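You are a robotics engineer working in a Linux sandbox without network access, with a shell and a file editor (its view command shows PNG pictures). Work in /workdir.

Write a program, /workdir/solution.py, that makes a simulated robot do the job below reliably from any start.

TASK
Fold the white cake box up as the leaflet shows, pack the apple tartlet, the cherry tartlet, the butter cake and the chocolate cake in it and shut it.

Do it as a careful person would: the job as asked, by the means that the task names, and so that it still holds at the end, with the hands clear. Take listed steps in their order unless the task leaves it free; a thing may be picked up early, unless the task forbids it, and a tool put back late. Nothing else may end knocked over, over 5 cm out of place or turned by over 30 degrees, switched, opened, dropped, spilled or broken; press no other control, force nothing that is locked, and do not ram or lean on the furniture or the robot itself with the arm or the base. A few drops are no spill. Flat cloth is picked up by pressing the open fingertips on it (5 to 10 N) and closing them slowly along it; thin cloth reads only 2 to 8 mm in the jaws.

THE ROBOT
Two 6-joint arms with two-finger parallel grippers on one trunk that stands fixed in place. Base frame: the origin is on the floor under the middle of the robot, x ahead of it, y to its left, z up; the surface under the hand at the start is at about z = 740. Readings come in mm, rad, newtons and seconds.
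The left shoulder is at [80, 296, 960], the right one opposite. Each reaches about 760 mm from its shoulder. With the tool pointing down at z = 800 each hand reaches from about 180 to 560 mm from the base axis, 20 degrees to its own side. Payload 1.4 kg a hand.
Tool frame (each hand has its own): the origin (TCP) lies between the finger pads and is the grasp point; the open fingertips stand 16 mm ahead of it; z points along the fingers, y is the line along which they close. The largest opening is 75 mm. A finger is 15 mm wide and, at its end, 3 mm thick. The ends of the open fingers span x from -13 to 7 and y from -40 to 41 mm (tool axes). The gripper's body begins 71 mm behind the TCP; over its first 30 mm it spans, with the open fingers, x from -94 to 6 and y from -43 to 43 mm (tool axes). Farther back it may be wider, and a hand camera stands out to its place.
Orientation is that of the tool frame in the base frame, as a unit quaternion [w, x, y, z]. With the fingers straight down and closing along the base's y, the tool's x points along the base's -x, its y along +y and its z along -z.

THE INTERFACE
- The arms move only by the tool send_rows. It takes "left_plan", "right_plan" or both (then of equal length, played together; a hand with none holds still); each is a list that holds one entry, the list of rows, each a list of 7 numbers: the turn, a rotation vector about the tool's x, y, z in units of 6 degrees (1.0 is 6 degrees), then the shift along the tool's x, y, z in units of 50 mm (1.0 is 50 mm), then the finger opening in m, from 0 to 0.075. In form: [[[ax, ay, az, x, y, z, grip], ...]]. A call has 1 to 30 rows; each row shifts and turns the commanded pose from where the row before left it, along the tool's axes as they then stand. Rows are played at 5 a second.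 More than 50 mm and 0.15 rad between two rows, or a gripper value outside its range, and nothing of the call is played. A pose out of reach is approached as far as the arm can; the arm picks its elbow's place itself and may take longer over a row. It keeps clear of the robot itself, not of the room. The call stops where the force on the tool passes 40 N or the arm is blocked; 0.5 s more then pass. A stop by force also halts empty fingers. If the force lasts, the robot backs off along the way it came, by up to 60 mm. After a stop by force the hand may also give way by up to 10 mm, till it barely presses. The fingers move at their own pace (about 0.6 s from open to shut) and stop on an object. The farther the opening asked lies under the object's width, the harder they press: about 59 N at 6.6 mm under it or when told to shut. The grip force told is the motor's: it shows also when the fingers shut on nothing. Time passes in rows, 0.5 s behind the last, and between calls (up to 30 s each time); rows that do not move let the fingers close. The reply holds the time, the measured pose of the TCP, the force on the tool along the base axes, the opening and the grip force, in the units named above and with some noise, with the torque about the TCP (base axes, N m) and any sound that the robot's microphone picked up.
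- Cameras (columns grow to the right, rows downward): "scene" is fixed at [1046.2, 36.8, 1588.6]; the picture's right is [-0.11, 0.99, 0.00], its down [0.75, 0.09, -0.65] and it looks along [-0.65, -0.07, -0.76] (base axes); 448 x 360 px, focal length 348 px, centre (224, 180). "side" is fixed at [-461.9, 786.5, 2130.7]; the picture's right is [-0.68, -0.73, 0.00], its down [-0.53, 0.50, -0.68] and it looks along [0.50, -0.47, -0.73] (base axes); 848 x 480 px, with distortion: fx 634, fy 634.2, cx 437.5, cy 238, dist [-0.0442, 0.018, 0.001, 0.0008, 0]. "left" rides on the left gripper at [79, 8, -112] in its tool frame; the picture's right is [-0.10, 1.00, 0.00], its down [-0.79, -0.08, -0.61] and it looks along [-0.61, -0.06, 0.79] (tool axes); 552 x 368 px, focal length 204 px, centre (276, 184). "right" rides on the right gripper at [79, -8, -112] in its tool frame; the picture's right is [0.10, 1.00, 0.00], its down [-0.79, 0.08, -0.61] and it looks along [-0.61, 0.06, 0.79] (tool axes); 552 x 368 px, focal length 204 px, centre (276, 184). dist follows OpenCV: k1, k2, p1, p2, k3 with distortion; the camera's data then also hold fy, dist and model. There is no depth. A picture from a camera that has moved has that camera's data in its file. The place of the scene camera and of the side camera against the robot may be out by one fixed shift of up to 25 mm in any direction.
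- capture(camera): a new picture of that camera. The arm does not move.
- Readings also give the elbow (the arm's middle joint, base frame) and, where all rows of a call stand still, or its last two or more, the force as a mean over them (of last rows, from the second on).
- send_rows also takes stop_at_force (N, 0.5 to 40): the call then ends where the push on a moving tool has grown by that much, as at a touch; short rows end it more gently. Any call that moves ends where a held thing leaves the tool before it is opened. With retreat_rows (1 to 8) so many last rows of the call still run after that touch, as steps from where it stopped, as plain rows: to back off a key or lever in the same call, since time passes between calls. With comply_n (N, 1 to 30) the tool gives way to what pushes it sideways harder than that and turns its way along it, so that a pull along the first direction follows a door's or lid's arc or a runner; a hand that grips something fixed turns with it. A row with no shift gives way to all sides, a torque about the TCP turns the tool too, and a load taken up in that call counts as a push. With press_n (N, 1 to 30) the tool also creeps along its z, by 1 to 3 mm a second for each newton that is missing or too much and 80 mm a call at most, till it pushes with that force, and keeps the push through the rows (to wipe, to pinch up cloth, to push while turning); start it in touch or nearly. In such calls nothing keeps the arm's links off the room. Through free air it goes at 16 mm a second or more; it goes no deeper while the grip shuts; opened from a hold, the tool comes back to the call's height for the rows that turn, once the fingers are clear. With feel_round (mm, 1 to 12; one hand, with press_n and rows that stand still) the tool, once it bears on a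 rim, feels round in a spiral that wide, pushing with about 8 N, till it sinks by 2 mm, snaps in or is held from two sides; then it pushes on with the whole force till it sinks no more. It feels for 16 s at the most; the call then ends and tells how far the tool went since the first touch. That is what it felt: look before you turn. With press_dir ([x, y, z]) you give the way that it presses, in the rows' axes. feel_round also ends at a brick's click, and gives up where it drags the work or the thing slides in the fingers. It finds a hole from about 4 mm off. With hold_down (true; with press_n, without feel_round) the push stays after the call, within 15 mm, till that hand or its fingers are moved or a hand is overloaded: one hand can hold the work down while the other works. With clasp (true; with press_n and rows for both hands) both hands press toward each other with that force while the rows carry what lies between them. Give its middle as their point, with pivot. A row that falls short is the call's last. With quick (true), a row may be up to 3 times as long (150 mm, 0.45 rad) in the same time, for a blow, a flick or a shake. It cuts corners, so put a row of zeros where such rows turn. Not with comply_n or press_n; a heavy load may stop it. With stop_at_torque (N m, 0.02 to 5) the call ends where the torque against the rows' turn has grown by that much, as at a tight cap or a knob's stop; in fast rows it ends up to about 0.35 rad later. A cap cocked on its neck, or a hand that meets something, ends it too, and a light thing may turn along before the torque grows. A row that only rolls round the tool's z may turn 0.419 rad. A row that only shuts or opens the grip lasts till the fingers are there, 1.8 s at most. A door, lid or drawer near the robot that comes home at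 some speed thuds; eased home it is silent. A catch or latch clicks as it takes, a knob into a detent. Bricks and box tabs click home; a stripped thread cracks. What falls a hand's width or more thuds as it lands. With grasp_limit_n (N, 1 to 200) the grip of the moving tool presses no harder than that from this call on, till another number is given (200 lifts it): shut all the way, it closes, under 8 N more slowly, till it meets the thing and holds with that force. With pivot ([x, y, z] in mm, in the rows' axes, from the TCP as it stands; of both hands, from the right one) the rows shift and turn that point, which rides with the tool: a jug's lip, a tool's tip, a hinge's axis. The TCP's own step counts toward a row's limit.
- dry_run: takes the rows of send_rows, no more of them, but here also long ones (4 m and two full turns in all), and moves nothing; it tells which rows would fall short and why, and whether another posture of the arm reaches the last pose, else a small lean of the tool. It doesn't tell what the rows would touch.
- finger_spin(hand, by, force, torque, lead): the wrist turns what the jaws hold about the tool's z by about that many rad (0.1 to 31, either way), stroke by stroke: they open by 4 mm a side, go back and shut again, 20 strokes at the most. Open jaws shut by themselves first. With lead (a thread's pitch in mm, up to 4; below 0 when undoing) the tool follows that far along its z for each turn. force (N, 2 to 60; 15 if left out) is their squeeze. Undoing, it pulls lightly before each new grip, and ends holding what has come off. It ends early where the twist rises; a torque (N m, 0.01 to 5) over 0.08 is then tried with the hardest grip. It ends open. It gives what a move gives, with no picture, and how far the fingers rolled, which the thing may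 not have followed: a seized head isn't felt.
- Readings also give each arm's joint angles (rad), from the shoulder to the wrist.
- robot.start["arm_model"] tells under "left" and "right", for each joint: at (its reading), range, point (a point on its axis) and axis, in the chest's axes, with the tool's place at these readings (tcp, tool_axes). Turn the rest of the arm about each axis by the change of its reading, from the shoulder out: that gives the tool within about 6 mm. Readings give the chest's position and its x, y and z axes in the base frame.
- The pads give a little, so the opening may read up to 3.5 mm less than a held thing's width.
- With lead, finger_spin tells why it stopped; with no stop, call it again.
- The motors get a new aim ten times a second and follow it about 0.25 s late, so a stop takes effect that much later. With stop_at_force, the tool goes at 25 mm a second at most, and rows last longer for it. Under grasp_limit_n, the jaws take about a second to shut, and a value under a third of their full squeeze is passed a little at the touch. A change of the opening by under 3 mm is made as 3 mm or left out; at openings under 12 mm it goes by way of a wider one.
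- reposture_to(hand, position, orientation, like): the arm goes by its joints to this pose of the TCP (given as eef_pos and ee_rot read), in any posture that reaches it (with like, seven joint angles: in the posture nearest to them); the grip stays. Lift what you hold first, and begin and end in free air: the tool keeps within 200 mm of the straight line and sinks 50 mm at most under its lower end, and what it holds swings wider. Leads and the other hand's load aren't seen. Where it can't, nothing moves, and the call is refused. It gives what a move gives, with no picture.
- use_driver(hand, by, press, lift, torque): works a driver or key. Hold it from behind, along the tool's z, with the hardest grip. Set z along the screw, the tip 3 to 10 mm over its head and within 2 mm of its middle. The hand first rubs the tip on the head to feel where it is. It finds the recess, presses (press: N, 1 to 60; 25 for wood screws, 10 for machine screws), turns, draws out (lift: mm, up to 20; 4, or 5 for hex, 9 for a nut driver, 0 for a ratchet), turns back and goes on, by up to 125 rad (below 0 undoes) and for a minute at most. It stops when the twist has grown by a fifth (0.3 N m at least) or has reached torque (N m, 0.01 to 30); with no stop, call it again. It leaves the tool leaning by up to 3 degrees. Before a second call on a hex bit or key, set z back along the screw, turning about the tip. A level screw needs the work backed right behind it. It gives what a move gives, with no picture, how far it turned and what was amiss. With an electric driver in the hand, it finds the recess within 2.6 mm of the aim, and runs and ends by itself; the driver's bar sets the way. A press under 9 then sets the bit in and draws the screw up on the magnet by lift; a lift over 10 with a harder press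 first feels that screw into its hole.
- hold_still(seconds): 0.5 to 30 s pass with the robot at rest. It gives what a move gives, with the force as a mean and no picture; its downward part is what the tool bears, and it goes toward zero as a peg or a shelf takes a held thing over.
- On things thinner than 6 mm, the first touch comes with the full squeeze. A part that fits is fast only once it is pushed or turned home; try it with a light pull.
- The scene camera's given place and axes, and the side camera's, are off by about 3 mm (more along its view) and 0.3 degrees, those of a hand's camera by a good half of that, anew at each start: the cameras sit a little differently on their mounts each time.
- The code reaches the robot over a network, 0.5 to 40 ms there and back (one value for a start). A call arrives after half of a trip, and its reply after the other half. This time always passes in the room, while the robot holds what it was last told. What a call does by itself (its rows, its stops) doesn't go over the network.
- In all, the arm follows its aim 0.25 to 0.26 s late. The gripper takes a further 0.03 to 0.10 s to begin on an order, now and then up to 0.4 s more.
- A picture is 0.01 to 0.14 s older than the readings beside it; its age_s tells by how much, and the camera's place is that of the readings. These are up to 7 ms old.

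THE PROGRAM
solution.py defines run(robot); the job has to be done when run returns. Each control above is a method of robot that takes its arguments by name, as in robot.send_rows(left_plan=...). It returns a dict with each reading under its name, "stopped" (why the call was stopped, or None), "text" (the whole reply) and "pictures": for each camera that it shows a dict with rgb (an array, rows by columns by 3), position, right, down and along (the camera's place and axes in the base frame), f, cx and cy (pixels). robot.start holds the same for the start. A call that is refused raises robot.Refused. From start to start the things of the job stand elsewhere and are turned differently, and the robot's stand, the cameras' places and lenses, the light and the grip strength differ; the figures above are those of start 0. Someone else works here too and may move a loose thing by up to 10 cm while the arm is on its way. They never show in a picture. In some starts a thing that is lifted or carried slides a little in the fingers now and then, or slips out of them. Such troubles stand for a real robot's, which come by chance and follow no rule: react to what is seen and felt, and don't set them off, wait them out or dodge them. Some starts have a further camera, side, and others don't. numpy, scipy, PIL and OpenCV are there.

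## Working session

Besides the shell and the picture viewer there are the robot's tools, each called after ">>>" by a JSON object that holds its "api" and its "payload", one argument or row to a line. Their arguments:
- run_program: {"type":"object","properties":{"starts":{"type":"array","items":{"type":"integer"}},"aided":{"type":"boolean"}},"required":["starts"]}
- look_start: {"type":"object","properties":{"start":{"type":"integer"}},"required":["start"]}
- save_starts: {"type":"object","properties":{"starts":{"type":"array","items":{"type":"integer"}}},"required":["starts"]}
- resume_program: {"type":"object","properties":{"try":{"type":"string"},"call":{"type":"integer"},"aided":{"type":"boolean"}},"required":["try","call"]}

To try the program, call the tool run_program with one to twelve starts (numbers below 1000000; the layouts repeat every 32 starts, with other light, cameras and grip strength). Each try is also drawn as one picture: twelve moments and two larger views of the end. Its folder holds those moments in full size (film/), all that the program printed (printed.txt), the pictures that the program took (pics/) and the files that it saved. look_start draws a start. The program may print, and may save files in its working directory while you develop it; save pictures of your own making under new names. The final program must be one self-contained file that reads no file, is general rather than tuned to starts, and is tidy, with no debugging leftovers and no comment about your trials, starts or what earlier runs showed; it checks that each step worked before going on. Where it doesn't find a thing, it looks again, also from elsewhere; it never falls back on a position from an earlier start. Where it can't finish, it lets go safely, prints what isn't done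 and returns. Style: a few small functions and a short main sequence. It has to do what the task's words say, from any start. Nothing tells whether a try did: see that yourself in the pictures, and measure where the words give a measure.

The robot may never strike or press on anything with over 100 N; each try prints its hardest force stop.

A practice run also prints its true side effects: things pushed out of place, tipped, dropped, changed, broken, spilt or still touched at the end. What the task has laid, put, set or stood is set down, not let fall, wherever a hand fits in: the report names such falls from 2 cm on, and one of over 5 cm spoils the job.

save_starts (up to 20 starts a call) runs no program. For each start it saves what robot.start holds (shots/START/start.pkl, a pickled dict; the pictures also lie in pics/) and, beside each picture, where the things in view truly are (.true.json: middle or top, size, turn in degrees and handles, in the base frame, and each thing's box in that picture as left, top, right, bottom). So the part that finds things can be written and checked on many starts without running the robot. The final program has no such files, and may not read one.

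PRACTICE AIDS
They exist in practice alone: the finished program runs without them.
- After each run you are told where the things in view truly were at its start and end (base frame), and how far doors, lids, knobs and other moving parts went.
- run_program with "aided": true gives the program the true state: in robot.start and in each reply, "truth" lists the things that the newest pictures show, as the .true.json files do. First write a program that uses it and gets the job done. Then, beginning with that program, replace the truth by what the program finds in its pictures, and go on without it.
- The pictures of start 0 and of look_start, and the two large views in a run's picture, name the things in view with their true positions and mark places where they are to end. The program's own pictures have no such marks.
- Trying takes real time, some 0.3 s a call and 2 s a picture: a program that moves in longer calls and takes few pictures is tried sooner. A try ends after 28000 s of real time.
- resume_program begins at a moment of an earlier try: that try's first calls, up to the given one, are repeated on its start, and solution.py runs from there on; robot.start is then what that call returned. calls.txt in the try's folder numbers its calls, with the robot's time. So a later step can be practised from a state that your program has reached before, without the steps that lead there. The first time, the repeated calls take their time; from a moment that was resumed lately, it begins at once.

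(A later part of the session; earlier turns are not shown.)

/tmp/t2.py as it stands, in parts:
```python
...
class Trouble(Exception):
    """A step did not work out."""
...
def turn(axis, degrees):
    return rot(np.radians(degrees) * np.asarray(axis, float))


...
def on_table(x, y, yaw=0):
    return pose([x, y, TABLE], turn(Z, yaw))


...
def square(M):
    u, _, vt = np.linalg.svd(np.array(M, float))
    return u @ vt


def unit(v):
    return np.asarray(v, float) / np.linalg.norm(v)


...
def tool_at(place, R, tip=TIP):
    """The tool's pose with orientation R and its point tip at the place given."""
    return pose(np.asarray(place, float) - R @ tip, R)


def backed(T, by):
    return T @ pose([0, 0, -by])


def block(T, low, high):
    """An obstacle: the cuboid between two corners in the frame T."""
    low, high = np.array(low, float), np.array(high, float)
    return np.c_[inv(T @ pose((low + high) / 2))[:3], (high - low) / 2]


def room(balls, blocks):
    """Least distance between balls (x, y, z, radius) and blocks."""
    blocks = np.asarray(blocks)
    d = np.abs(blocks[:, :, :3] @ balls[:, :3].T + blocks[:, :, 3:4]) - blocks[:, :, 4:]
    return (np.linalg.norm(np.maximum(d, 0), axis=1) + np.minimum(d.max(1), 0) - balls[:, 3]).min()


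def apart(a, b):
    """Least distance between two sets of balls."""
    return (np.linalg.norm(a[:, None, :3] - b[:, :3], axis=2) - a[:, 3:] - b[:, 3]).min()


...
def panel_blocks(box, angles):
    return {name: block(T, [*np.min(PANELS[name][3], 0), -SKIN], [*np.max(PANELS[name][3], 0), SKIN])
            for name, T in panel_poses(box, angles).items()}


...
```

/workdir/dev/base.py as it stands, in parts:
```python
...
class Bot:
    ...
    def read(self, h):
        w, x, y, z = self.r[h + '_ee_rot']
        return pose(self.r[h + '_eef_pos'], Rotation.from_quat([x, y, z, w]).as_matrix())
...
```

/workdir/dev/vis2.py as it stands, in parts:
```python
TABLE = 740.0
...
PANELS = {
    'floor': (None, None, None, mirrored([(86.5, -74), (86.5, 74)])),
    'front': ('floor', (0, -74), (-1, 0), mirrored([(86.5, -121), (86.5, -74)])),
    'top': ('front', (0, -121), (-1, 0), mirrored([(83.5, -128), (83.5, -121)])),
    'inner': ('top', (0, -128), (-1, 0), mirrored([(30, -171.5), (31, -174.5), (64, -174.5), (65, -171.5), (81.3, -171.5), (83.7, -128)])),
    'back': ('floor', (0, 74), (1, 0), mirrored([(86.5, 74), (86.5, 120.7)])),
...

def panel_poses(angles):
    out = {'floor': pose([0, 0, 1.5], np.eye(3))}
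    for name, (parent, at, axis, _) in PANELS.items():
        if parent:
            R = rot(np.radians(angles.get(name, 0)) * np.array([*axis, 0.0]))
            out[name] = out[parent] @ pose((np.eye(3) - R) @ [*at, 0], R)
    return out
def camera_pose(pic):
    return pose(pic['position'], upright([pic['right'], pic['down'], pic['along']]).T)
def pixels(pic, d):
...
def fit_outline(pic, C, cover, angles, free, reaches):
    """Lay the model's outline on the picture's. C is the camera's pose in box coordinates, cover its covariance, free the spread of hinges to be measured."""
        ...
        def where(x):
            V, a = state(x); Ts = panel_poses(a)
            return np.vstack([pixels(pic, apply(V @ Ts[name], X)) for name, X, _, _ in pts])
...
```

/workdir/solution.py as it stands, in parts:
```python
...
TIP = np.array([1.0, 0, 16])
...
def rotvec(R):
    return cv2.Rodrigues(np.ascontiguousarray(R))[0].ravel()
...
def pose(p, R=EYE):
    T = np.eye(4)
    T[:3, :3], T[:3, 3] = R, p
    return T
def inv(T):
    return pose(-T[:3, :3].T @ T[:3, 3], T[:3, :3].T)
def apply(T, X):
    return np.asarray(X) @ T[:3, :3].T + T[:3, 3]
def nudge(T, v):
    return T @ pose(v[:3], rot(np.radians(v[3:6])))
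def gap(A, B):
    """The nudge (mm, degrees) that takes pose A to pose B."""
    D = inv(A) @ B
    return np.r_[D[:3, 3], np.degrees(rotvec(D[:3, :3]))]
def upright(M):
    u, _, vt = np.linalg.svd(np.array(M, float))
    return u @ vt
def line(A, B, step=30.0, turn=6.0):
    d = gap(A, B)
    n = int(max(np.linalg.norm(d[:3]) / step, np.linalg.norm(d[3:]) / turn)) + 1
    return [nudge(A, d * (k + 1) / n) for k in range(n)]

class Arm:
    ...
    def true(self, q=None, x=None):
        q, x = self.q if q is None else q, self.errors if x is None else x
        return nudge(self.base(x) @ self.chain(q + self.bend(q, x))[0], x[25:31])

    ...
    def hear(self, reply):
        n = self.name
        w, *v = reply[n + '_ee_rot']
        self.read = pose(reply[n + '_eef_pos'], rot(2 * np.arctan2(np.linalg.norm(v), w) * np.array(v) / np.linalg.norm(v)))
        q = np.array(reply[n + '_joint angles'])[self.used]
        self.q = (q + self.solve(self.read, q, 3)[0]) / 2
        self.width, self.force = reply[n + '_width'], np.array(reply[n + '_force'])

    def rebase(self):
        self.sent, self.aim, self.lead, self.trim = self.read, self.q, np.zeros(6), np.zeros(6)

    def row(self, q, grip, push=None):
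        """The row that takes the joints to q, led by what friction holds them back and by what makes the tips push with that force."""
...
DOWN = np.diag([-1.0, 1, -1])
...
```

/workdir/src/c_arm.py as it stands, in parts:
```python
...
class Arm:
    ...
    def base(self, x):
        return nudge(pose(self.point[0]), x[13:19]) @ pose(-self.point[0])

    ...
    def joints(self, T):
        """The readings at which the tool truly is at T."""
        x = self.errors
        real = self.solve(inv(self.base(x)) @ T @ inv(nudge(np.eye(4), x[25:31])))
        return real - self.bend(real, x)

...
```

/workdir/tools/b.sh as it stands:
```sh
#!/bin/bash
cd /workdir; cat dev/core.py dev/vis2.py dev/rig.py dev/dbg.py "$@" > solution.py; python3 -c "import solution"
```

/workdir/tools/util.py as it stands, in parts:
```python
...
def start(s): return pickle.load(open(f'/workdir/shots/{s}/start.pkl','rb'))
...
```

```bash
cd /workdir && python3 - <<'E'
s=open('dev/vis2.py').read()
s=s[s.index('def camera_pose'):]
s=s.replace('upright(','square(').replace('panel_poses(angles)','panel_poses(np.eye(4), angles)').replace('panel_poses(a)','panel_poses(np.eye(4), a)')
import re
s=re.sub(r'\bX\b','Q',s)
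open('src/d_vis.py','w').write(s+'\n\n')
E
cat > src/e_rig.py <<'E'
NO_PUSH = np.zeros(3)
TOP = block(np.eye(4), (100, -2000, 600), (2000, 2000, TABLE))
AMPLE = 20.0


class Rig:
    """Both arms, what is known of the box and of the things round it, and moves that keep clear of them."""

    def __init__(self, robot):
        self.robot = robot
        self.arms = [Arm(robot.start, name) for name in SIGN]
        self.place, self.angles, self.things = np.zeros(3), {}, {}
        self.cover = np.diag(np.r_[10, 10, 3, Arm.SPREAD, Arm.SPREAD] ** 2)
        self.holder = None
        self.random = np.random.default_rng(0)

    @property
    def box(self):
        return on_table(*self.place)

    def other(self, arm):
        return self.arms[arm is self.arms[0]]

    def scene(self, without=(), box=None, **angles):
        """The box's panels as blocks, with some creases at other angles."""
        blocks = panel_blocks(self.box if box is None else box, {**self.angles, **angles})
        return np.array(list(blocks.values())), np.array([b for name, b in blocks.items() if name not in without])

    def margin(self, arm, q, width, scene, others, T=None):
        """How freely the arm stands at q, in mm; below 0 it cannot stand there."""
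        slack = 2.5 * arm.slack(q)
        if slack < 0:
            return slack - 50
        fingers, body = arm.balls(q, width, T)
        things = [*STAND, *self.things.values()]
        return min(slack, room(body, [TOP, *things, *scene[0]]) - 5, room(fingers, things) - 3, 4 * room(fingers, scene[1]),
                   4 * (min(fingers[:, 2] - fingers[:, 3]) - TABLE + 7), apart(body[:len(HAND)], body[len(HAND) + 3:]) + 10,
                   apart(np.r_[fingers[::3], body], others) - 12 if len(others) else AMPLE)

    def body(self, arm, qs=None, width=None):
        balls = [arm.balls(q, arm.grip if width is None else width) for q in ([arm.aim] if qs is None else qs)]
        return np.vstack([np.r_[fingers[::3], body] for fingers, body in balls])

    def ranked(self, options, others, keep=1):
        """The best of the options (arm, cost, [(pose, opening, scene)], details), with their scores."""
        best = []
        for option in sorted(options, key=lambda o: o[1]):
            arm, cost, stations = option[:3]
            bar, least = best[-1][0] if len(best) == keep else -np.inf, AMPLE
            for T, width, scene in stations[-1:] + stations[:-1]:
                if least - cost <= bar or least < 0:
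                    break
                least = min(least, self.margin(arm, arm.joints(T), width, scene, others(arm), T))
            if least >= 0 and least - cost > bar:
                best = sorted(best + [(least - cost, option)], key=lambda b: -b[0])[:keep]
        return best

    def play(self, arm, steps, **options):
        """Run through the steps (joint angles, opening, push); tell whether all were played."""
        for first in range(0, len(steps), 30):
            rows = [arm.row(*step) for step in steps[first:first + 30]]
            self.reply = self.robot.send_rows(**{arm.name + '_plan': [rows]}, **options)
            for each in self.arms:
                each.hear(self.reply)
            short = [self.reply[key] for key in self.reply if 'out of reach' in key]
            if self.reply['stopped'] or short:
                log('STOP', arm.name, self.reply['stopped'], short)
                arm.rebase()
                return False
        return True

    def move(self, arm, poses, grip=None, push=NO_PUSH, **options):
        pushes = np.broadcast_to(push, (len(poses), 3))
        grips = np.broadcast_to(arm.grip if grip is None else grip, len(poses))
        return self.play(arm, list(zip(map(arm.joints, poses), grips, pushes)), **options)

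    def go(self, arm, T, grip=None, push=NO_PUSH, step=15.0, **options):
        return self.move(arm, line(arm.true(arm.aim), T, step), grip, push, **options)

    def route(self, arm, goal, width):
        """Joint angles along a free way to the goal: straight if possible, else by way of higher places."""
        scene, others = self.scene(), self.body(self.other(arm))
        margin = lambda q: self.margin(arm, q, width, scene, others)
        ends = [(arm.true(q)[:3, 3], q, margin(q)) for q in (arm.aim, goal)]

        def leg(a, b):
            n = int(max(np.abs(b - a).max() / 0.12, np.abs(b - a)[:5].sum() / 0.16, np.abs(b - a)[:3].sum() / 0.075)) + 1
            return np.linspace(a, b, n + 1)[1:]

        def free(q):
            at = arm.true(q)[:3, 3]
            return margin(q) >= min(35, *(min(m, 15) - 2 + 0.2 * np.linalg.norm(at - p) for p, _, m in ends), 2.5 * arm.slack(q) - 0.1,
                                    *(apart(b[:len(HAND)], b[len(HAND) + 3:]) + 9 for b in [arm.balls(q, width)[1]]))

        def via(q, reach):
            T = pose(self.random.normal([-0.2 * reach, 0, reach], reach / 3)) @ arm.true(q)
            return arm.joints(nudge(T, np.r_[0, 0, 0, self.random.normal(0, reach / 8, 3)]))

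        for attempt in range(150):
            a, b = (via(q, self.random.uniform(40, 90 + 3 * attempt)) for q in (arm.aim, goal))
            stops = [arm.aim, *([], [b], [a], [a, b])[min(attempt, 3)], goal]
            if min(map(arm.slack, stops[1:-1]), default=9) < 3:
                continue
            legs = [leg(*pair) for pair in zip(stops, stops[1:])]
            if all(free(q) for qs in legs for q in qs):
                return [q for qs in legs for q in (*qs, qs[-1])]
        raise Trouble(f'no free way for the {arm.name} arm')

    def travel(self, arm, T, grip=None):
        grip = arm.grip if grip is None else grip
        if not self.play(arm, [(q, grip, NO_PUSH) for q in self.route(arm, arm.joints(T), grip)]):
            raise Trouble(f'the {arm.name} arm was stopped on its way')

    def park(self, arm):
        self.travel(arm, tool_at([270, -300 * SIGN[arm.name], TABLE + 190], DOWN))

    def snap(self, camera):
        reply = self.robot.capture(camera=camera)
        self.truth = reply.get('truth')
        return reply['pictures'][camera]

    def look(self, arm, moved=(0.5, 0.2), free={}, reaches=(12, 8, 5, 3, 3)):
        pic = self.snap(arm.name)
        n = len(Arm.SPREAD)
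        own = np.arange(n) + 3 + n * self.arms.index(arm)
        arm.errors[25:] = 0
        self.cover[own[25:]] = self.cover[:, own[25:]] = 0
        self.cover[own[25:], own[25:]] = Arm.SPREAD[25:] ** 2
        self.cover[:3, :3] += np.diag(np.square([moved[0], moved[0], moved[1]]))
        mount = inv(arm.read) @ camera_pose(pic)

        def camera(x):
            return inv(on_table(*x[:3])) @ nudge(arm.true(x=x[own]) @ mount, x[own[19:25]])

        x = np.r_[self.place, self.arms[0].errors, self.arms[1].errors]
        C = camera(x)
        J = np.zeros((6, len(x)))
        for i in (0, 1, 2, *own):
            J[:, i] = gap(C, camera(x + 0.01 * (np.arange(len(x)) == i))) / 0.01
        S = J @ self.cover @ J.T
        fit = fit_outline(pic, C, S, self.angles, free, reaches)
        record(self, pic, C, S, free, fit)
        if fit is None or fit['good'] < max(30, 0.6 * fit['seen']):
            return None
        K = self.cover @ J.T @ np.linalg.inv(S)
        new = x + K @ fit['x'][:6]
        new += K @ gap(camera(new), nudge(C, fit['x']))
        self.cover -= K @ (S - fit['cover'][:6, :6]) @ K.T
        self.place, self.arms[0].errors, self.arms[1].errors = new[:3], new[3:3 + n], new[3 + n:]
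        self.angles = fit['angles']
        return fit


E
cat > src/f_ops.py <<'E'
STRADDLE = 30.0
SPOTS = {'side': [(106, -35), (106, 0), (106, 35)], 'ear': [(108, 102)], 'wing': [(97, 195), (97, 220)],
         'flap': [(-40, 274), (0, 274), (40, 274)], 'inner': [(-50, -146), (0, -146), (50, -146)]}


def facing(normal, along, lean, flip):
    """A tool orientation that closes along normal and points along the other direction, leaned round normal."""
    y = flip * unit(normal)
    z = turn(unit(normal), lean) @ unit(along - y * (y @ along))
    return np.c_[np.cross(y, z), y, z]


def presses(rig, arm, scenes):
    """Ways for the shut fingers to hold the floor down."""
    for x, y, lean, way, yaw in itertools.product((-62, 0, 62), (-45, 0, 48), (0, 20, 35), (-45, 0, 45), (-60, 0, 60)):
        if lean or not way:
            spot = apply(rig.box, [x, y, 3])
            home = unit((arm.point[0] - spot) * [1, 1, 0])
            R = turn(turn(Z, way) @ np.cross(Z, home), lean) @ turn(Z, yaw + np.degrees(np.arctan2(-home[1], -home[0]))) @ DOWN
            T = tool_at(spot + 5 * abs(R[2, 0]) * Z, R)
            yield arm, lean / 20, [(pose(45 * Z) @ T, 0, rig.scene())] + [(T, 0, scene) for scene in scenes], inv(rig.box) @ T


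def let_go(rig):
    arm, rig.holder = rig.holder, None
    if arm:
        rig.go(arm, arm.true(arm.aim))
        rig.go(arm, pose(45 * Z) @ arm.true(arm.aim))
    return arm


def choose(rig, options, what):
    """Pick the best option for one hand, and park the other."""
    best = rig.ranked(options, lambda arm: [])
    if not best:
        raise Trouble(f'no way to {what}')
    option = best[0][1]
    log('plan', what, option[0].name, best[0][0])
    let_go(rig)
    rig.park(rig.other(option[0]))
    return option


def choose_held(rig, options, what, force=15):
    """Pick the best option for one hand that leaves room for the other to hold the floor down, and put that hand there."""
    options = list(options)
    floorless = lambda scene: (scene[0], scene[0][1:])
    if rig.holder:
        body = rig.body(rig.holder)
        for score, option in rig.ranked([o for o in options if o[0] is not rig.holder], lambda arm: body):
            if score > 8 and min(rig.margin(rig.holder, rig.holder.aim, 0, floorless(s[2]), []) for s in option[2]) > 5:
                log('plan (same hold)', what, option[0].name, score)
                return option
    best = 0, None, None
    for score, option in rig.ranked(options, lambda arm: [], keep=12):
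        if score > best[0] + 1 or not best[1]:
            arm, _, stations = option[:3]
            swept = rig.body(arm, [arm.joints(s[0]) for s in stations], stations[0][1])
            for other, hold in rig.ranked(presses(rig, rig.other(arm), [floorless(s[2]) for s in stations[::2]]), lambda arm: swept):
                if not best[1] or min(score, other) > best[0]:
                    best = min(score, other), option, hold
    score, option, hold = best
    if not option:
        raise Trouble(f'no way to {what}')
    log('plan', what, option[0].name, score, 'hold', hold[3][:3, 3])
    let_go(rig)
    rig.park(option[0])
    holder, G = hold[0], hold[3]
    rig.travel(holder, pose(45 * Z) @ rig.box @ G, 0)
    rig.look(holder)
    T = rig.box @ G
    rig.move(holder, line(holder.true(holder.aim), T, 10) + [T] * 4, push=np.outer([0] * len(line(holder.true(holder.aim), T, 10)) + [0.2, 0.5, 0.8, 1], -force * Z))
    rig.holder = holder
    return option


def prying(rig, hand):
    """Ways to lift an ear of this side by rubbing a fingertip up its cut corner."""
    s, width = SIGN[hand], 45
    for end, corner in (('front', [127, -120.2, -SKIN]), ('back', [127, 114.5, -SKIN])):
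        ear, corner = f'{hand} {end} ear', np.array(corner) * [s, 1, 1]
        out = unit([0.88 * s, 0.47 * np.sign(corner[1]), 0])
        arc = [apply(panel_poses(np.eye(4), {ear: a, hand + ' side': min(a, 21) / 3})[ear], corner) for a in np.arange(0, 46, 3)]
        scene = rig.scene([ear, hand + ' side', 'front', 'back'])
        for arm, lean, flip in itertools.product(rig.arms, (0, -15, 15, -30, 30), (1, -1)):
            R = facing(0.14 * Z - out, -Z, lean, flip)
            path = [tool_at(p + 5 * abs(R[2, 0]) * Z, R, TIP - flip * width / 2 * Y) for p in arc]
            stations = [pose(12 * out + 30 * Z) @ path[0], pose(12 * out) @ path[0], path[8], path[-1]]
            yield arm, abs(lean) / 6, [(rig.box @ T, width, scene) for T in stations], ear, out, path


def pry(rig, hand):
    arm, _, stations, ear, out, path = choose_held(rig, prying(rig, hand), 'pry an ear')
    rig.travel(arm, stations[0][0], stations[0][1])
    rig.look(arm)
    box = rig.box
    play = lambda rows: rig.move(arm, [box @ pose(off * out + up * Z) @ T for T, off, up, _, _ in rows],
                                 push=[box[:3, :3] @ (lift * Z - press * out) for _, _, _, press, lift in rows])
    play([(path[0], *row) for row in ((11, 18, 0, 0), (10, 9, 0, 0), (10, 4, 0, 0), (10, 1, 0, 0), (10, 0, 0, -1), (7, 0, 1, -1), (3, 0, 1.5, -1), (0, 0, 2.5, -1), (0, 0, 3.5, -1), (0, 0, 4.5, -1))])
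    play([(T, 0, 0, 4.5, 1) for T in path[1:]] + [(path[-1], *row) for row in ((0, 0, 2, 0), (0, 0, 0, 0), (8, 0, 0, 0), (20, 0, 0, 0))])
    rig.angles[ear] = 25
    rig.look(arm, free={ear: 12, hand + ' side': 2})
    return ear


def lifting(rig, hand, ear):
    """Ways to put a finger under the bent ear, slide it on under the side and raise that."""
    s, e, side = SIGN[hand], -1 if 'front' in ear else 1, hand + ' side'
    scene = rig.scene([ear, side])
    for arm, width, roll, lean, flip in itertools.product(rig.arms, (45, 70), (48, 42), (0, -15, 15, -30, 30), (1, -1)):
        def at(radius, angle, y, up=1.5):
            R = facing(turn(s * Y, roll - 0.3 * angle) @ (-s * X), -Z, lean, flip)
            p = np.array([s * 86.5, e * y, up + 5 * abs(R[2, 0])]) + turn(-s * Y, angle) @ (s * radius * X)
            return tool_at(p, R, TIP - flip * width / 2 * Y)
        path = [at(62, 0, 104, 25), at(58, 0, 104), at(34, 0, 104), at(34, 0, 45)] + [at(34 - a / 10, a, 45) for a in range(5, 56, 5)]
        yield arm, abs(lean) / 6 + (48 - roll) / 3, [(rig.box @ path[k], width, scene) for k in (0, 1, 2, 3, 8, 14)], path


def lift_side(rig, hand, ear):
    s, side = SIGN[hand], hand + ' side'
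    arm, _, stations, path = choose_held(rig, lifting(rig, hand, ear), 'get under a side')
    rig.travel(arm, stations[0][0], stations[0][1])
    rig.look(arm)
    path, inward = [rig.box @ T for T in path], -s * rig.box[:3, 0]
    rig.move(arm, line(path[0], path[1], 5) + line(path[1], path[2], 5), push=-0.5 * Z); peek(rig, 'under', arm)
    slide = line(path[2], path[3], 5)
    rig.move(arm, slide, push=np.outer(np.minimum(3, np.linspace(0, 5, len(slide))), inward)); peek(rig, 'slid', arm)
    rig.move(arm, path[4:], push=[3 * inward + 3 * np.cos(a) * Z for a in np.linspace(0, 1, len(path) - 4)]); peek(rig, 'up', arm)
    rig.go(arm, path[-1])
    rig.go(arm, backed(pose(-10 * inward) @ path[-1], 35))
    rig.angles[side] = 43
    rig.look(arm, free={side: 10, ear: 10})


def pinching(rig, panel, states, rest=None):
    """Ways to pinch a panel and follow it through the states (box pose, angles)."""
    kind = panel.split()[-1]
    mirror = np.sign(np.mean(PANELS[panel][3], 0)) if kind == 'ear' else [SIGN.get(panel.split()[0], 1), 1]
    picks = [states[k] for k in np.unique(np.linspace(0, len(states) - 1, 5).astype(int))]
    frames = [(panel_poses(box, {**rig.angles, **angles})[panel], rig.scene([panel], box, **angles)) for box, angles in picks]
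    square_on = np.cross(PANELS[panel][2], Z)
    for arm, spot, lean, flip in itertools.product(rig.arms, SPOTS[kind], range(-105, 106, 15), (1, -1)):
        G = tool_at([*np.multiply(spot, mirror), 0], facing(Z, square_on, lean, flip))
        stations = [(P @ G, 3, scene) for P, scene in frames]
        stations += [(backed(P @ G, by), STRADDLE, scene) for P, scene in (frames[0], frames[-1]) for by in (0, 45)]
        yield arm, abs(lean) / 30, stations, G


def pinch(rig, arm, panel, G):
    at = lambda: panel_poses(rig.box, rig.angles)[panel] @ G
    rig.travel(arm, backed(at(), 45), STRADDLE)
    rig.look(arm, free={panel: 3})
    rig.go(arm, backed(at(), 35))
    rig.go(arm, at(), step=8)
    rig.move(arm, [at()] * 3, 0)


def release(rig, arm):
    T = arm.true(arm.aim)
    rig.move(arm, [T] * 2, STRADDLE)
    rig.go(arm, backed(T, 45))


def fold(rig, panel, target, spring, crease=None, held=False):
    crease = crease or panel
    sweep = lambda a, b: [(rig.box, {crease: v}) for v in np.linspace(a, b, int(abs(b - a) / 5) + 2)]
    options = pinching(rig, panel, sweep(rig.angles.get(crease, 0), target + spring))
    arm, _, _, G = (choose_held if held else choose)(rig, options, 'fold the ' + crease)
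    pinch(rig, arm, panel, G); peek(rig, 'pinched', arm)
    follow = lambda states: rig.move(arm, [panel_poses(box, {**rig.angles, **angles})[panel] @ G for box, angles in states])
    follow(sweep(rig.angles.get(crease, 0), target + spring)); peek(rig, 'bent', arm)
    follow(sweep(target + spring, target))
    release(rig, arm)
    rig.angles[crease] = target
    rig.look(arm, (0.5, 0.2) if held else (4, 2), {crease: 6})


E
cat > src/dbg.py <<'E'
import pickle
np.set_printoptions(precision=1, suppress=True, linewidth=190)
def log(*a):
    print(*[round(float(v), 1) if isinstance(v, (float, np.floating)) else v for v in a])
NAMES = {'front wall': 'front', 'wall top': 'top', 'inner wall': 'inner', 'back wall': 'back', 'lid flap': 'flap', 'right lid wing': 'right wing', 'left lid wing': 'left wing'}
def true_angles(tr):
    return {NAMES.get(t['name'][15:], t['name'][15:]): t['now'] for t in tr or [] if 'now' in t}
def true_box(tr):
    for t in tr or []:
        if t['name'] == 'white cake box': return np.array([*t['centre'], t['yaw'], t['tilt']])
def brief(a):
    return ' '.join(''.join(w[0] for w in k.split()) + ('' if ' ' in k else k[1:3]) + f'={v:.1f}' for k, v in a.items() if abs(v) > 0.6)
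def record(rig, pic, C, S, free, fit):
    n = rig.robot.calls
    pickle.dump(dict(pic=pic, C=C, S=S, free=free, angles=dict(rig.angles), truth=rig.truth, place=rig.place.copy()), open(f'look{n:03d}.pkl', 'wb'))
    ta = true_angles(rig.truth)
    log(f'  look{n}', *((fit['good'], fit['seen'], fit['all'], fit['x'][:6], ' '.join(f"{k}:{fit['angles'][k]:.1f}/{ta.get(k)}" for k in free)) if fit else ['none']))
def peek(rig, tag, arm, cam=None):
    rig.snap(cam or arm.name); B = inv(rig.box)
    a, c = apply(B @ arm.true(), TIP), apply(B @ arm.true(arm.aim), TIP)
    log(f' {rig.robot.calls}', tag, 'off', a - c, np.degrees(rotvec((B @ arm.true())[:3, :3] @ (B @ arm.true(arm.aim))[:3, :3].T)), 'F', B[:3, :3] @ arm.force, 'w', arm.width, rig.reply[arm.name + '_grip_force'],
        '|', true_box(rig.truth), brief(true_angles(rig.truth)), *[str(v) for k, v in rig.reply.items() if 'sound' in k or 'hear' in k])
def save(rig, name):
    d = {k: v for k, v in rig.__dict__.items() if k not in ('robot', 'reply')}
    d['arms'] = [a.__dict__ for a in rig.arms]; d['holder'] = rig.holder and rig.holder.name
    d['calls'] = rig.robot.calls
    pickle.dump(d, open(name + '.pkl', 'wb'))
    print('SAVED', name, 'at call', rig.robot.calls)
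class Count:
    def __init__(self, robot, n=0):
        self.r, self.calls, self.start, self.Refused = robot, n, robot.start, robot.Refused
    def __getattr__(self, k):
        def f(**kw):
            self.calls += 1
            return getattr(self.r, k)(**kw)
        return f
def load(robot, f):
    d = pickle.load(open('/workdir/runs/' + f + '.pkl', 'rb'))
    rig = Rig.__new__(Rig)
    rig.__dict__.update(d)
    rig.robot = robot and Count(robot, d['calls'])
    rig.arms = []
    for a in d['arms']:
        arm = Arm.__new__(Arm); arm.__dict__.update(a); rig.arms.append(arm)
    rig.holder = {a.name: a for a in rig.arms}.get(d['holder'])
    rig.reply = robot and robot.start
    return rig
def true_things(rig, start):
    import json, glob
    th = {t['name']: t for f in glob.glob(f'/workdir/shots/{start % 32}/pics/*.true.json') for t in json.load(open(f))['things']}
    rig.place = np.array([*th['white cake box']['centre'][:2], th['white cake box']['yaw']])
    for pair in (('apple tartlet', 'cherry tartlet'), ('butter cake', 'chocolate cake')):
        a, b = (np.array(th[n]['centre'][:2]) for n in pair)
        for n in pair: rig.things[n] = block(on_table(*th[n]['centre'][:2], np.degrees(np.arctan2(*(b - a)[::-1]))), (-26, -26, 0), (26, 26, 28))
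        rig.things[pair[0] + ' board'] = block(on_table(*(a + b) / 2, np.degrees(np.arctan2(*(b - a)[::-1]))), (-85, -45, 0), (85, 45, 8))
E
cat > tools/b2.sh <<'E'
#!/bin/bash
cd /workdir; cat src/[a-h]_*.py src/dbg.py "$@" > solution.py; python3 -c "import solution"
E
chmod +x tools/b2.sh
cat > tools/plan1.py <<'E'
import sys,pickle,time; sys.path.insert(0,'/workdir')
from solution import *
class Fake:
    def __init__(s,n): s.start=pickle.load(open(f'/workdir/shots/{n}/start.pkl','rb'))
def held(rig,options):
    floorless = lambda scene: (scene[0], scene[0][1:])
    best=(-9,None)
    for score, option in rig.ranked(options, lambda arm: [], keep=6):
        if score>best[0]+1:
            arm,_,stations=option[:3]
            swept = rig.body(arm, [arm.joints(s[0]) for s in stations], stations[0][1])
            for other, hold in rig.ranked(presses(rig, rig.other(arm), [floorless(s[2]) for s in stations[::2]]), lambda arm: swept):
                if min(score,other)>best[0]: best=min(score,other),option
    return best
def f(b): return f'{b[1][0].name[0]}{b[0]:3.0f}' if b[1] else '  - '
def one(rig,o):
    r=rig.ranked(o,lambda a:[]); return r[0] if r else (0,None)
if __name__=='__main__':
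  for n in map(int,sys.argv[1:]):
    rig=Rig(Fake(n)); true_things(rig,n); out=[]; t=time.time()
    for hand in SIGN:
        for end in ('front','back'):
            ear=f'{hand} {end} ear'
            out+=[hand[0]+end[0],f(held(rig,[o for o in prying(rig,hand) if o[3]==ear])),f(held(rig,lifting(rig,hand,ear)))]
        side=hand+' side'
        out+=['fold',f(one(rig,pinching(rig,side,[(rig.box,{side:a}) for a in np.linspace(43,102,5)]))),'|']
    print(f'{n:2d}',rig.place,*out,round(time.time()-t))
E
tools/b2.sh && python3 tools/plan1.py $(seq 0 31)
```

```text
 0 [ 377.  157. -110.] rf r 15 r  9 rb r 20 r 14 fold l 20 | lf l 17   -  lb l 20 l  6 fold l  4 | 2
 1 [429. -17. -68.] rf r 20 r 20 rb r 15 r 15 fold r 20 | lf l 20 l 16 lb l 20 l 20 fold l 20 | 2
 2 [473. 197. -70.] rf r 20 r 18 rb   -    -  fold r 19 | lf l 19 l 19 lb l 18   -  fold l 20 | 1
 3 [408. -87. -67.] rf r 20 r 13 rb r 18 r  0 fold r 13 | lf l 18 l 11 lb l 20 l 20 fold l 20 | 2
 4 [468.  69.  95.] rf l 18 l 18 rb l 20 l 20 fold l 20 | lf r 15 r 18 lb r 20 r 20 fold r 20 | 2
 5 [ 402.   20. -111.] rf r 18 r 11 rb r 20 r 13 fold r 20 | lf l 20 l 14 lb l 15 l 18 fold l 20 | 2
 6 [ 405.  -21. -102.] rf r 18 r 18 rb r 20 r 20 fold r 20 | lf l 20 l 20 lb l 18 l 18 fold l 20 | 2
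 7 [457. -94. -99.] rf r 20 r  1 rb r 18   -  fold r  8 | lf l 20 l 20 lb l 15 l 18 fold l 20 | 2
 8 [335.  -4. -86.] rf r 15 r 11 rb r 20 r 19 fold r 20 | lf l 15 l 11 lb l 20 l 20 fold l 20 | 2
 9 [408. -30. -46.] rf r  9 r 16 rb   -    -  fold r 16 | lf r 13 l -6 lb l 20 l 20 fold l 20 | 2
10 [ 391.   61. -112.] rf r 17 r 11 rb r 20 r 20 fold r 20 | lf l 20 l 19 lb l 18 l 18 fold l 20 | 2
11 [449.  70. -97.] rf r 20 r 20 rb r 18 r 20 fold r 20 | lf l 20 l  2 lb l 18 l 11 fold l 17 | 2
12 [ 447. -102.  -57.] rf r 20 r 18 rb   -    -  fold r 19 | lf r 19 l 15 lb l 20 l 16 fold r 20 | 2
13 [464.   5. -60.] rf r 20 r  3 rb   -    -  fold r 16 | lf l 20 l 18 lb l 20 l 20 fold l 20 | 2
14 [416. 178. -73.] rf r 20 r 20 rb   -  r 15 fold r 19 | lf l 18   -  lb l 19 l -4 fold l 14 | 2
15 [325. 109. -98.] rf r  6 r -0 rb r 20 r -1 fold r 17 | lf l 15 l 14 lb l 20 l 20 fold l 20 | 2
16 [411. -59. -57.] rf r 20 r 18 rb r 15 r 15 fold r 20 | lf l 18 l 10 lb l 20 l 20 fold l 20 | 2
17 [395.  28. -55.] rf r 20 r 20 rb r 15 r 15 fold r 20 | lf l 16 l -4 lb l 20 l 14 fold l 20 | 2
18 [338. 122. -99.] rf r 15 r  6 rb r 20 r 18 fold r 20 | lf l  3   -  lb l 20 l 20 fold l 20 | 2
19 [ 383.  -23. -105.] rf r 16 r 11 rb r 20 r 18 fold r 20 | lf l 20 l 20 lb l 18 l 18 fold l 20 | 2
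20 [ 403.   38. -104.] rf r 18 r 16 rb r 20 r 20 fold r 20 | lf l 20 l -0 lb l 18 l 18 fold l 20 | 2
21 [520. 147.  79.] rf   -  l -7 rb l 19 l 18 fold l 20 | lf   -  r 18 lb r 20 r 20 fold l 19 | 2
22 [386.  13.  69.] rf l 18 l 18 rb l 20 l 20 fold l 20 | lf r 20 r 20 lb r 18 r 11 fold r 20 | 2
23 [490. 160. -43.] rf r 18   -  rb   -    -  fold r  8 | lf l 18 l 18 lb l 15 l -7 fold l 20 | 2
24 [408. 129. -92.] rf r 20 r 20 rb r 18 r 20 fold r 20 | lf l 20   -  lb l 20 l 18 fold l 20 | 2
25 [ 401.  128. -123.] rf r  7 r  2 rb r 20 r 20 fold l 20 | lf l 20 l 15 lb l 15 l  5 fold l 19 | 2
26 [358.  48. 161.] rf l 20 l -3 rb   -    -  fold   -  | lf l 18   -  lb r 20 r  7 fold r  6 | 2
27 [346. -85. -90.] rf r -2   -  rb r 20 r 14 fold r 14 | lf l 14 l 11 lb l 20 l 20 fold l 20 | 2
28 [ 449.   65. -108.] rf r 20 r 18 rb r 18 r 20 fold r 20 | lf l 20 l 20 lb l 15 l 15 fold l 20 | 2
29 [ 465.  -44. -114.] rf r 20 r 18 rb r 20 r 20 fold r 20 | lf   -    -  lb   -  l  2 fold l 20 | 1
30 [414. 112. -81.] rf r 20 r  9 rb r 15 r  3 fold r 17 | lf l 19 l  8 lb l 20 l 20 fold l 20 | 2
31 [359.  65. -88.] rf r 18 r 18 rb r 18 r 20 fold r 20 | lf l 15 l 12 lb l 20 l -6 fold l 20 | 2
```

```bash
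cd /workdir && python3 - <<'E'
s=open('src/f_ops.py').read()
s=s.replace('''def prying(rig, hand):''','''def viewing(rig, arm, target, distance, yaw):
    """Ways to look at a point from that far, with the hand turned by about yaw from the way to its base."""
    home = unit((arm.point[0] - target) * [1, 1, 0])
    sight, scene = turn(Y, -14) @ Z, rig.scene()
    for lean, more, extra in itertools.product(range(0, 51, 10), (0, -20, 20), (0, 50, 100)):
        R = turn(np.cross(Z, home), lean) @ turn(Z, yaw + more + np.degrees(np.arctan2(-home[1], -home[0]))) @ DOWN
        yield arm, lean / 5 + abs(more) / 10 + extra / 20, [(tool_at(target, R, HAND[0, :3] + (distance + extra) * sight), arm.grip, scene)]


def view(rig, arm, target, distance, yaw=0):
    body = rig.body(rig.other(arm))
    for _, (_, _, stations) in rig.ranked(viewing(rig, arm, target, distance, yaw), lambda arm: body):
        rig.travel(arm, stations[0][0])
        return True
    return False


def calibrate(rig):
    for arm in rig.arms:
        rig.park(rig.other(arm))
        for distance, yaw in ((300, 0), (220, 55), (220, -55)):
            if view(rig, arm, rig.box[:3, 3], distance, yaw):
                rig.look(arm, reaches=(24, 16, 10, 6, 4, 3))


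def prying(rig, hand):''')
s=s.replace('''def pry(rig, hand):
    arm, _, stations, ear, out, path = choose_held(rig, prying(rig, hand), 'pry an ear')''','''def pry(rig, hand, ear):
    arm, _, stations, ear, out, path = choose_held(rig, [o for o in prying(rig, hand) if o[3] == ear], 'pry an ear')''')
open('src/f_ops.py','w').write(s)
E
cat > dev/f1.py <<'E'
def run(robot):
    rig = Rig(Count(robot)); true_things(rig, 20)
    calibrate(rig); save(rig, 'cal')
    for hand in SIGN:
        ear = hand + ' back ear'
        pry(rig, hand, ear); save(rig, 'pry' + hand)
        lift_side(rig, hand, ear); save(rig, 'lift' + hand)
        fold(rig, hand + ' side', 88, 12); save(rig, 'fold' + hand)
E
tools/b2.sh dev/f1.py
```

```text
(no output)
```

>>> {"api": "run_program", "payload": {
  "starts": [20],
  "aided": true
}}

```text
start 20: the program ran to its end; ended at 152 s after 88 calls; force stops 0; side effects: none; picture: runs/014_start20/film.png
truly, at the start (base frame, mm): white cake box middle [403.0, 38.0, 741.0], turned -104.0 degrees; apple tartlet middle [360.0, 291.0, 757.0], turned 1.0 degrees; white cake box inside top [405.0, 38.0, 743.0], turned -104.0 degrees; cherry tartlet middle [359.0, 377.0, 757.0], turned 41.0 degrees; butter cake middle [294.0, -331.0, 757.0], turned -6.0 degrees; chocolate cake middle [380.0, -324.0, 757.0], turned 34.0 degrees; white cake box right side middle [377.0, -69.0, 741.0], turned to 0.0 degrees (shut 90.0, open 0.0); white cake box right front ear middle [280.0, -44.0, 741.0], turned to -0.0 degrees (shut 90.0, open 0.0); white cake box left front ear middle [333.0, 169.0, 741.0], turned to -0.0 degrees (shut 90.0, open 0.0); white cake box right back ear middle [471.0, -92.0, 741.0], turned to 0.0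 degrees (shut 90.0, open 0.0); white cake box front wall middle [308.0, 62.0, 741.0], turned to -0.0 degrees (shut 90.0, open 0.0); white cake box wall top middle [282.0, 68.0, 741.0], turned to -0.0 degrees (shut 90.0, open 0.0); white cake box inner wall middle [257.0, 75.0, 741.0], turned to 0.0 degrees (shut 90.0, open 0.0); white cake box left side middle [430.0, 145.0, 741.0], turned to 0.0 degrees (shut 90.0, open 0.0); white cake box back wall middle [498.0, 15.0, 741.0], turned to -0.0 degrees (shut 90.0, open 0.0); tartlet board middle [359.0, 334.0, 744.0], turned 1.0 degrees
truly, at the end (base frame, mm): white cake box middle [366.0, 34.0, 742.0], turned -102.0 degrees; apple tartlet middle [360.0, 291.0, 757.0], turned 1.0 degrees; white cake box inside top [367.0, 33.0, 743.0], turned -102.0 degrees; cherry tartlet middle [359.0, 377.0, 757.0], turned 41.0 degrees; butter cake middle [294.0, -331.0, 757.0], turned -6.0 degrees; chocolate cake middle [380.0, -324.0, 757.0], turned 34.0 degrees; white cake box left side middle [388.0, 142.0, 742.0], turned to 1.1 degrees (shut 90.0, open 0.0); white cake box left back ear middle [481.0, 122.0, 751.0], turned to 20.3 degrees (shut 90.0, open 0.0); white cake box left front ear middle [290.0, 162.0, 742.0], turned to 1.2 degrees (shut 90.0, open 0.0); white cake box back wall middle [461.0, 14.0, 742.0], turned to -0.3 degrees (shut 90.0, open 0.0); white cake box front wall middle [270.0, 54.0, 742.0], turned to 0.7 degrees (shut 90.0, open 0.0); white cake box wall top middle [243.0, 59.0, 742.0], turned to 0.0 degrees (shut 90.0, open 0.0); white cake box left lid wing middle [575.0, 92.0, 742.0], turned to 0.0 degrees (shut 90.0, open 0.0); tartlet board middle [359.0, 334.0, 744.0], turned 1.0 degrees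; white cake box inner wall middle [218.0, 64.0, 742.0], turned to 0.0 degrees (shut 90.0, open 0.0); cake board middle [337.0, -328.0, 744.0], turned -86.0 degrees
truly, parts that move: white cake box right side turns from 90 (shut) to 0 (open) degrees: 0 at the start, 0 to 33.1 on the way, 11.1 at the end; white cake box right front ear turns from 90 (shut) to 0 (open) degrees: -0 at the start, -0 to 0.8 on the way, 0.8 at the end; white cake box left front ear turns from 90 (shut) to 0 (open) degrees: -0 at the start, -0 to 1.2 on the way, 1.2 at the end; white cake box right back ear turns from 90 (shut) to 0 (open) degrees: 0 at the start, 0 to 68.9 on the way, 39.3 at the end; white cake box front wall turns from 90 (shut) to 0 (open) degrees: -0 at the start, -0 to 1.9 on the way, 0.7 at the end; white cake box wall top turns from 90 (shut) to 0 (open) degrees: -0 at the start, -0 to -0 on the way, 0 at the end; white cake box inner wall turns from 90 (shut) to 0 (open) degrees: 0 at the start, 0 to 0 on the way, 0 at the end; white cake box left side turns from 90 (shut) to 0 (open) degrees: 0 at the start, 0 to 12.6 on the way, 1.1 at the end
 call 25
plan (same hold) get under a side right 20.0
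  look28 169 176 198 [-1.2 -1.5 -4.  -0.8 -0.5  0.5] 
 30 under off [ 5.3 -1.3 -0.9] [-0.4 -0.6 -0.4] F [ 2.4 -1.8  1.9] w 45.1 0.3 | [ 405.   40.  741. -103.    0.] rbe=16.2 rs=0.8
 32 slid off [ 2.7 29.1  7.7] [ 6.2  0.5 -1.7] F [3.7 5.4 0.7] w 45.1 1.0 | [ 401.   41.  742. -104.    0.] rbe=61.2 rs=3.7
 34 up off [ 8.6 22.1  1.9] [ 4.8 -0.6 -1.1] F [ 6.8  1.4 -1.2] w 45.5 3.2 | [ 398.   43.  742. -106.    0.] rbe=68.9 rs=33.1
  look37 32 55 223 [ 1.4  1.7 -0.5 -0.2  0.4  0.1] right side:43.0/13.4 right back ear:17.1/39.8
SAVED liftright at call 37
plan fold the right side right 20.0
  look42 45 78 361 [-0.9 -0.   1.8 -0.3  0.1 -0.3] right side:43.0/13.4
 46 pinched off [0.2 0.  1.6] [-0.2  0.1 -0.2] F [ 0.6  0.  -0.2] w 0.0 38.4 | [ 396.   46.  742. -114.    0.] rs=9.5 rbe=39.4
 48 bent off [ 2.6 -0.4  1.4] [-0.3 -0.   0.1] F [ 2.  -2.   0.2] w 0.0 38.6 | [ 396.   46.  742. -114.    0.] rs=9.5 rbe=39.4
  look52 85 87 350 [-26.   16.6  12.4  -0.1   6.   -7.9] right side:88.0/9.5
SAVED foldright at call 52
plan pry an ear left 17.5 hold [ 61.8 -44.   19. ]
  look55 101 103 315 [-0.2  6.   5.8  0.1 -0.2 -0.2] 
  look59 102 106 192 [ 0.3 -2.  -2.4 -0.1  0.5 -0.5] 
  look62 75 83 192 [-1.2 -0.1  0.  -0.1  0.2 -0.1] left back ear:20.2/19.1 left side:-0.7/0.6
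SAVED pryleft at call 62
plan (same hold) get under a side left 15.5
  look64 135 138 176 [ 2.4 -1.3 -2.5  0.   0.2 -0.3] 
 66 under off [-10.3  -1.4   0.6] [0.2 1.  0.8] F [-3.1  2.5  0.8] w 69.5 0.0 | [ 396.   45.  741. -115.    0.] lbe=19.1 rs=9.5 rbe=39.4
 68 slid off [-10.   19.9   1. ] [ 6.3  2.1 -0.4] F [-3.6  4.3 -1.1] w 70.0 2.1 | [ 391.   50.  741. -111.    0.] lbe=35.6 rs=9.5 ls=3.0 rbe=39.4
 70 up off [-23.2  21.2   0.2] [5.4 3.7 0.7] F [-6.7  4.2 -1. ] w 70.4 3.4 | [ 391.   50.  748. -111.    4.] lbe=40.8 rs=9.5 fro=0.8 ls=12.6 bac=1.4 rbe=39.4
  look73 6 25 195 [-0.2  0.6  0.1 -0.1 -0.1 -0.1] left side:43.0/9.9 left back ear:20.2/42.5
SAVED liftleft at call 73
plan fold the left side left 20.0
  look78 8 34 265 [-4.8 -1.2 -0.9  0.2 -0.2 -1. ] left side:38.0/1.1
 82 pinched off [-0.7 -4.3 -0.5] [-0.5  0.   0.2] F [-0.5 -1.8  0.9] w 0.0 38.2 | [ 366.   34.  742. -102.    0.] ls=1.1 lbe=20.3 lfe=1.2 fro=0.7
 84 bent off [-1.1 -0.5  1.2] [-0.  -0.2 -0. ] F [-0.2 -1.2 -0.2] w 0.0 39.1 | [ 366.   34.  742. -102.    0.] ls=1.1 lbe=20.3 lfe=1.2 fro=0.7
  look88 23 41 326 [21.4 10.2  7.5  0.1 -4.9  6.6] left side:88.0/1.1
SAVED foldleft at call 88
```

```bash
cd /workdir; head -c 2500 runs/014_start20/printed.txt
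```

```text
  look3 240 244 297 [ 2.  -4.2 -1.9 -1.5 -1.7  0.3] 
  look5 166 174 235 [-0.1  0.6  0.3  0.2  0.1 -0.2] 
  look7 148 148 273 [ 3.4  0.3 -1.4  0.3  0.3 -0.2] 
  look11 226 229 312 [ 7.3  6.1 -4.2  2.   3.  -2.6] 
  look13 185 197 278 [-4.8 -3.7 -3.7 -0.4  0.2  0.7] 
  look15 143 144 220 [-0.7 -0.3  2.   0.3 -0.1 -0.1] 
SAVED cal at call 15
plan pry an ear right 20.0 hold [-61.  -44.8  19. ]
  look18 240 249 328 [-0.1 -1.8  2.1 -0.2 -0.1  0.1] 
  look22 108 108 220 [-1.1 -1.3 -1.5  0.2  0.1  0.1] 
  look25 91 104 242 [ 0.7 -2.  -0.5  0.2 -0.1  0.2] right back ear:17.1/15.9 right side:0.4/0.8
SAVED pryright at call 25
plan (same hold) get under a side right 20.0
  look28 169 176 198 [-1.2 -1.5 -4.  -0.8 -0.5  0.5] 
 30 under off [ 5.3 -1.3 -0.9] [-0.4 -0.6 -0.4] F [ 2.4 -1.8  1.9] w 45.1 0.3 | [ 405.   40.  741. -103.    0.] rbe=16.2 rs=0.8
 32 slid off [ 2.7 29.1  7.7] [ 6.2  0.5 -1.7] F [3.7 5.4 0.7] w 45.1 1.0 | [ 401.   41.  742. -104.    0.] rbe=61.2 rs=3.7
 34 up off [ 8.6 22.1  1.9] [ 4.8 -0.6 -1.1] F [ 6.8  1.4 -1.2] w 45.5 3.2 | [ 398.   43.  742. -106.    0.] rbe=68.9 rs=33.1
  look37 32 55 223 [ 1.4  1.7 -0.5 -0.2  0.4  0.1] right side:43.0/13.4 right back ear:17.1/39.8
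SAVED liftright at call 37
plan fold the right side right 20.0
  look42 45 78 361 [-0.9 -0.   1.8 -0.3  0.1 -0.3] right side:43.0/13.4
 46 pinched off [0.2 0.  1.6] [-0.2  0.1 -0.2] F [ 0.6  0.  -0.2] w 0.0 38.4 | [ 396.   46.  742. -114.    0.] rs=9.5 rbe=39.4
 48 bent off [ 2.6 -0.4  1.4] [-0.3 -0.   0.1] F [ 2.  -2.   0.2] w 0.0 38.6 | [ 396.   46.  742. -114.    0.] rs=9.5 rbe=39.4
  look52 85 87 350 [-26.   16.6  12.4  -0.1   6.   -7.9] right side:88.0/9.5
SAVED foldright at call 52
plan pry an ear left 17.5 hold [ 61.8 -44.   19. ]
  look55 101 103 315 [-0.2  6.   5.8  0.1 -0.2 -0.2] 
  look59 102 106 192 [ 0.3 -2.  -2.4 -0.1  0.5 -0.5] 
  look62 75 83 192 [-1.2 -0.1  0.  -0.1  0.2 -0.1] left back ear:20.2/19.1 left side:-0.7/0.6
SAVED pryleft at call 62
plan (same hold) get under a side left 15.5
  look64 135 138 176 [ 2.4 -1.3 -2.5  0.   0.2 -0.3] 
 66 under off [-10.3  -1.4   0.6] [0.2 1.  0.8] F [-3.1  2.5  0.8] w 69.5 0.0 | [ 396.   45.  741. -115.    0.] lbe=19.1 rs=9.5 rbe=39.4
 68 slid off [-10.   19.9   1. ] [ 6.3  2.1 -0.4] F [-3.6  4.3 -1.1] w 70.0 2.1 | [ 391.   50.  741. -111.    0.] lbe=35.6 rs=9.5 ls=3.0 rbe=39.4
 70 up off [-23.2  21.2   0.2] [5.4 3.7 0.7] F [-6.7  4.2 -1. ] w 70.4 3.4 | [ 391.   50.  748. -111.    4.] lbe=40.8 rs=9.5 fro=0.8 ls=12.6 bac=1.4 r
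```

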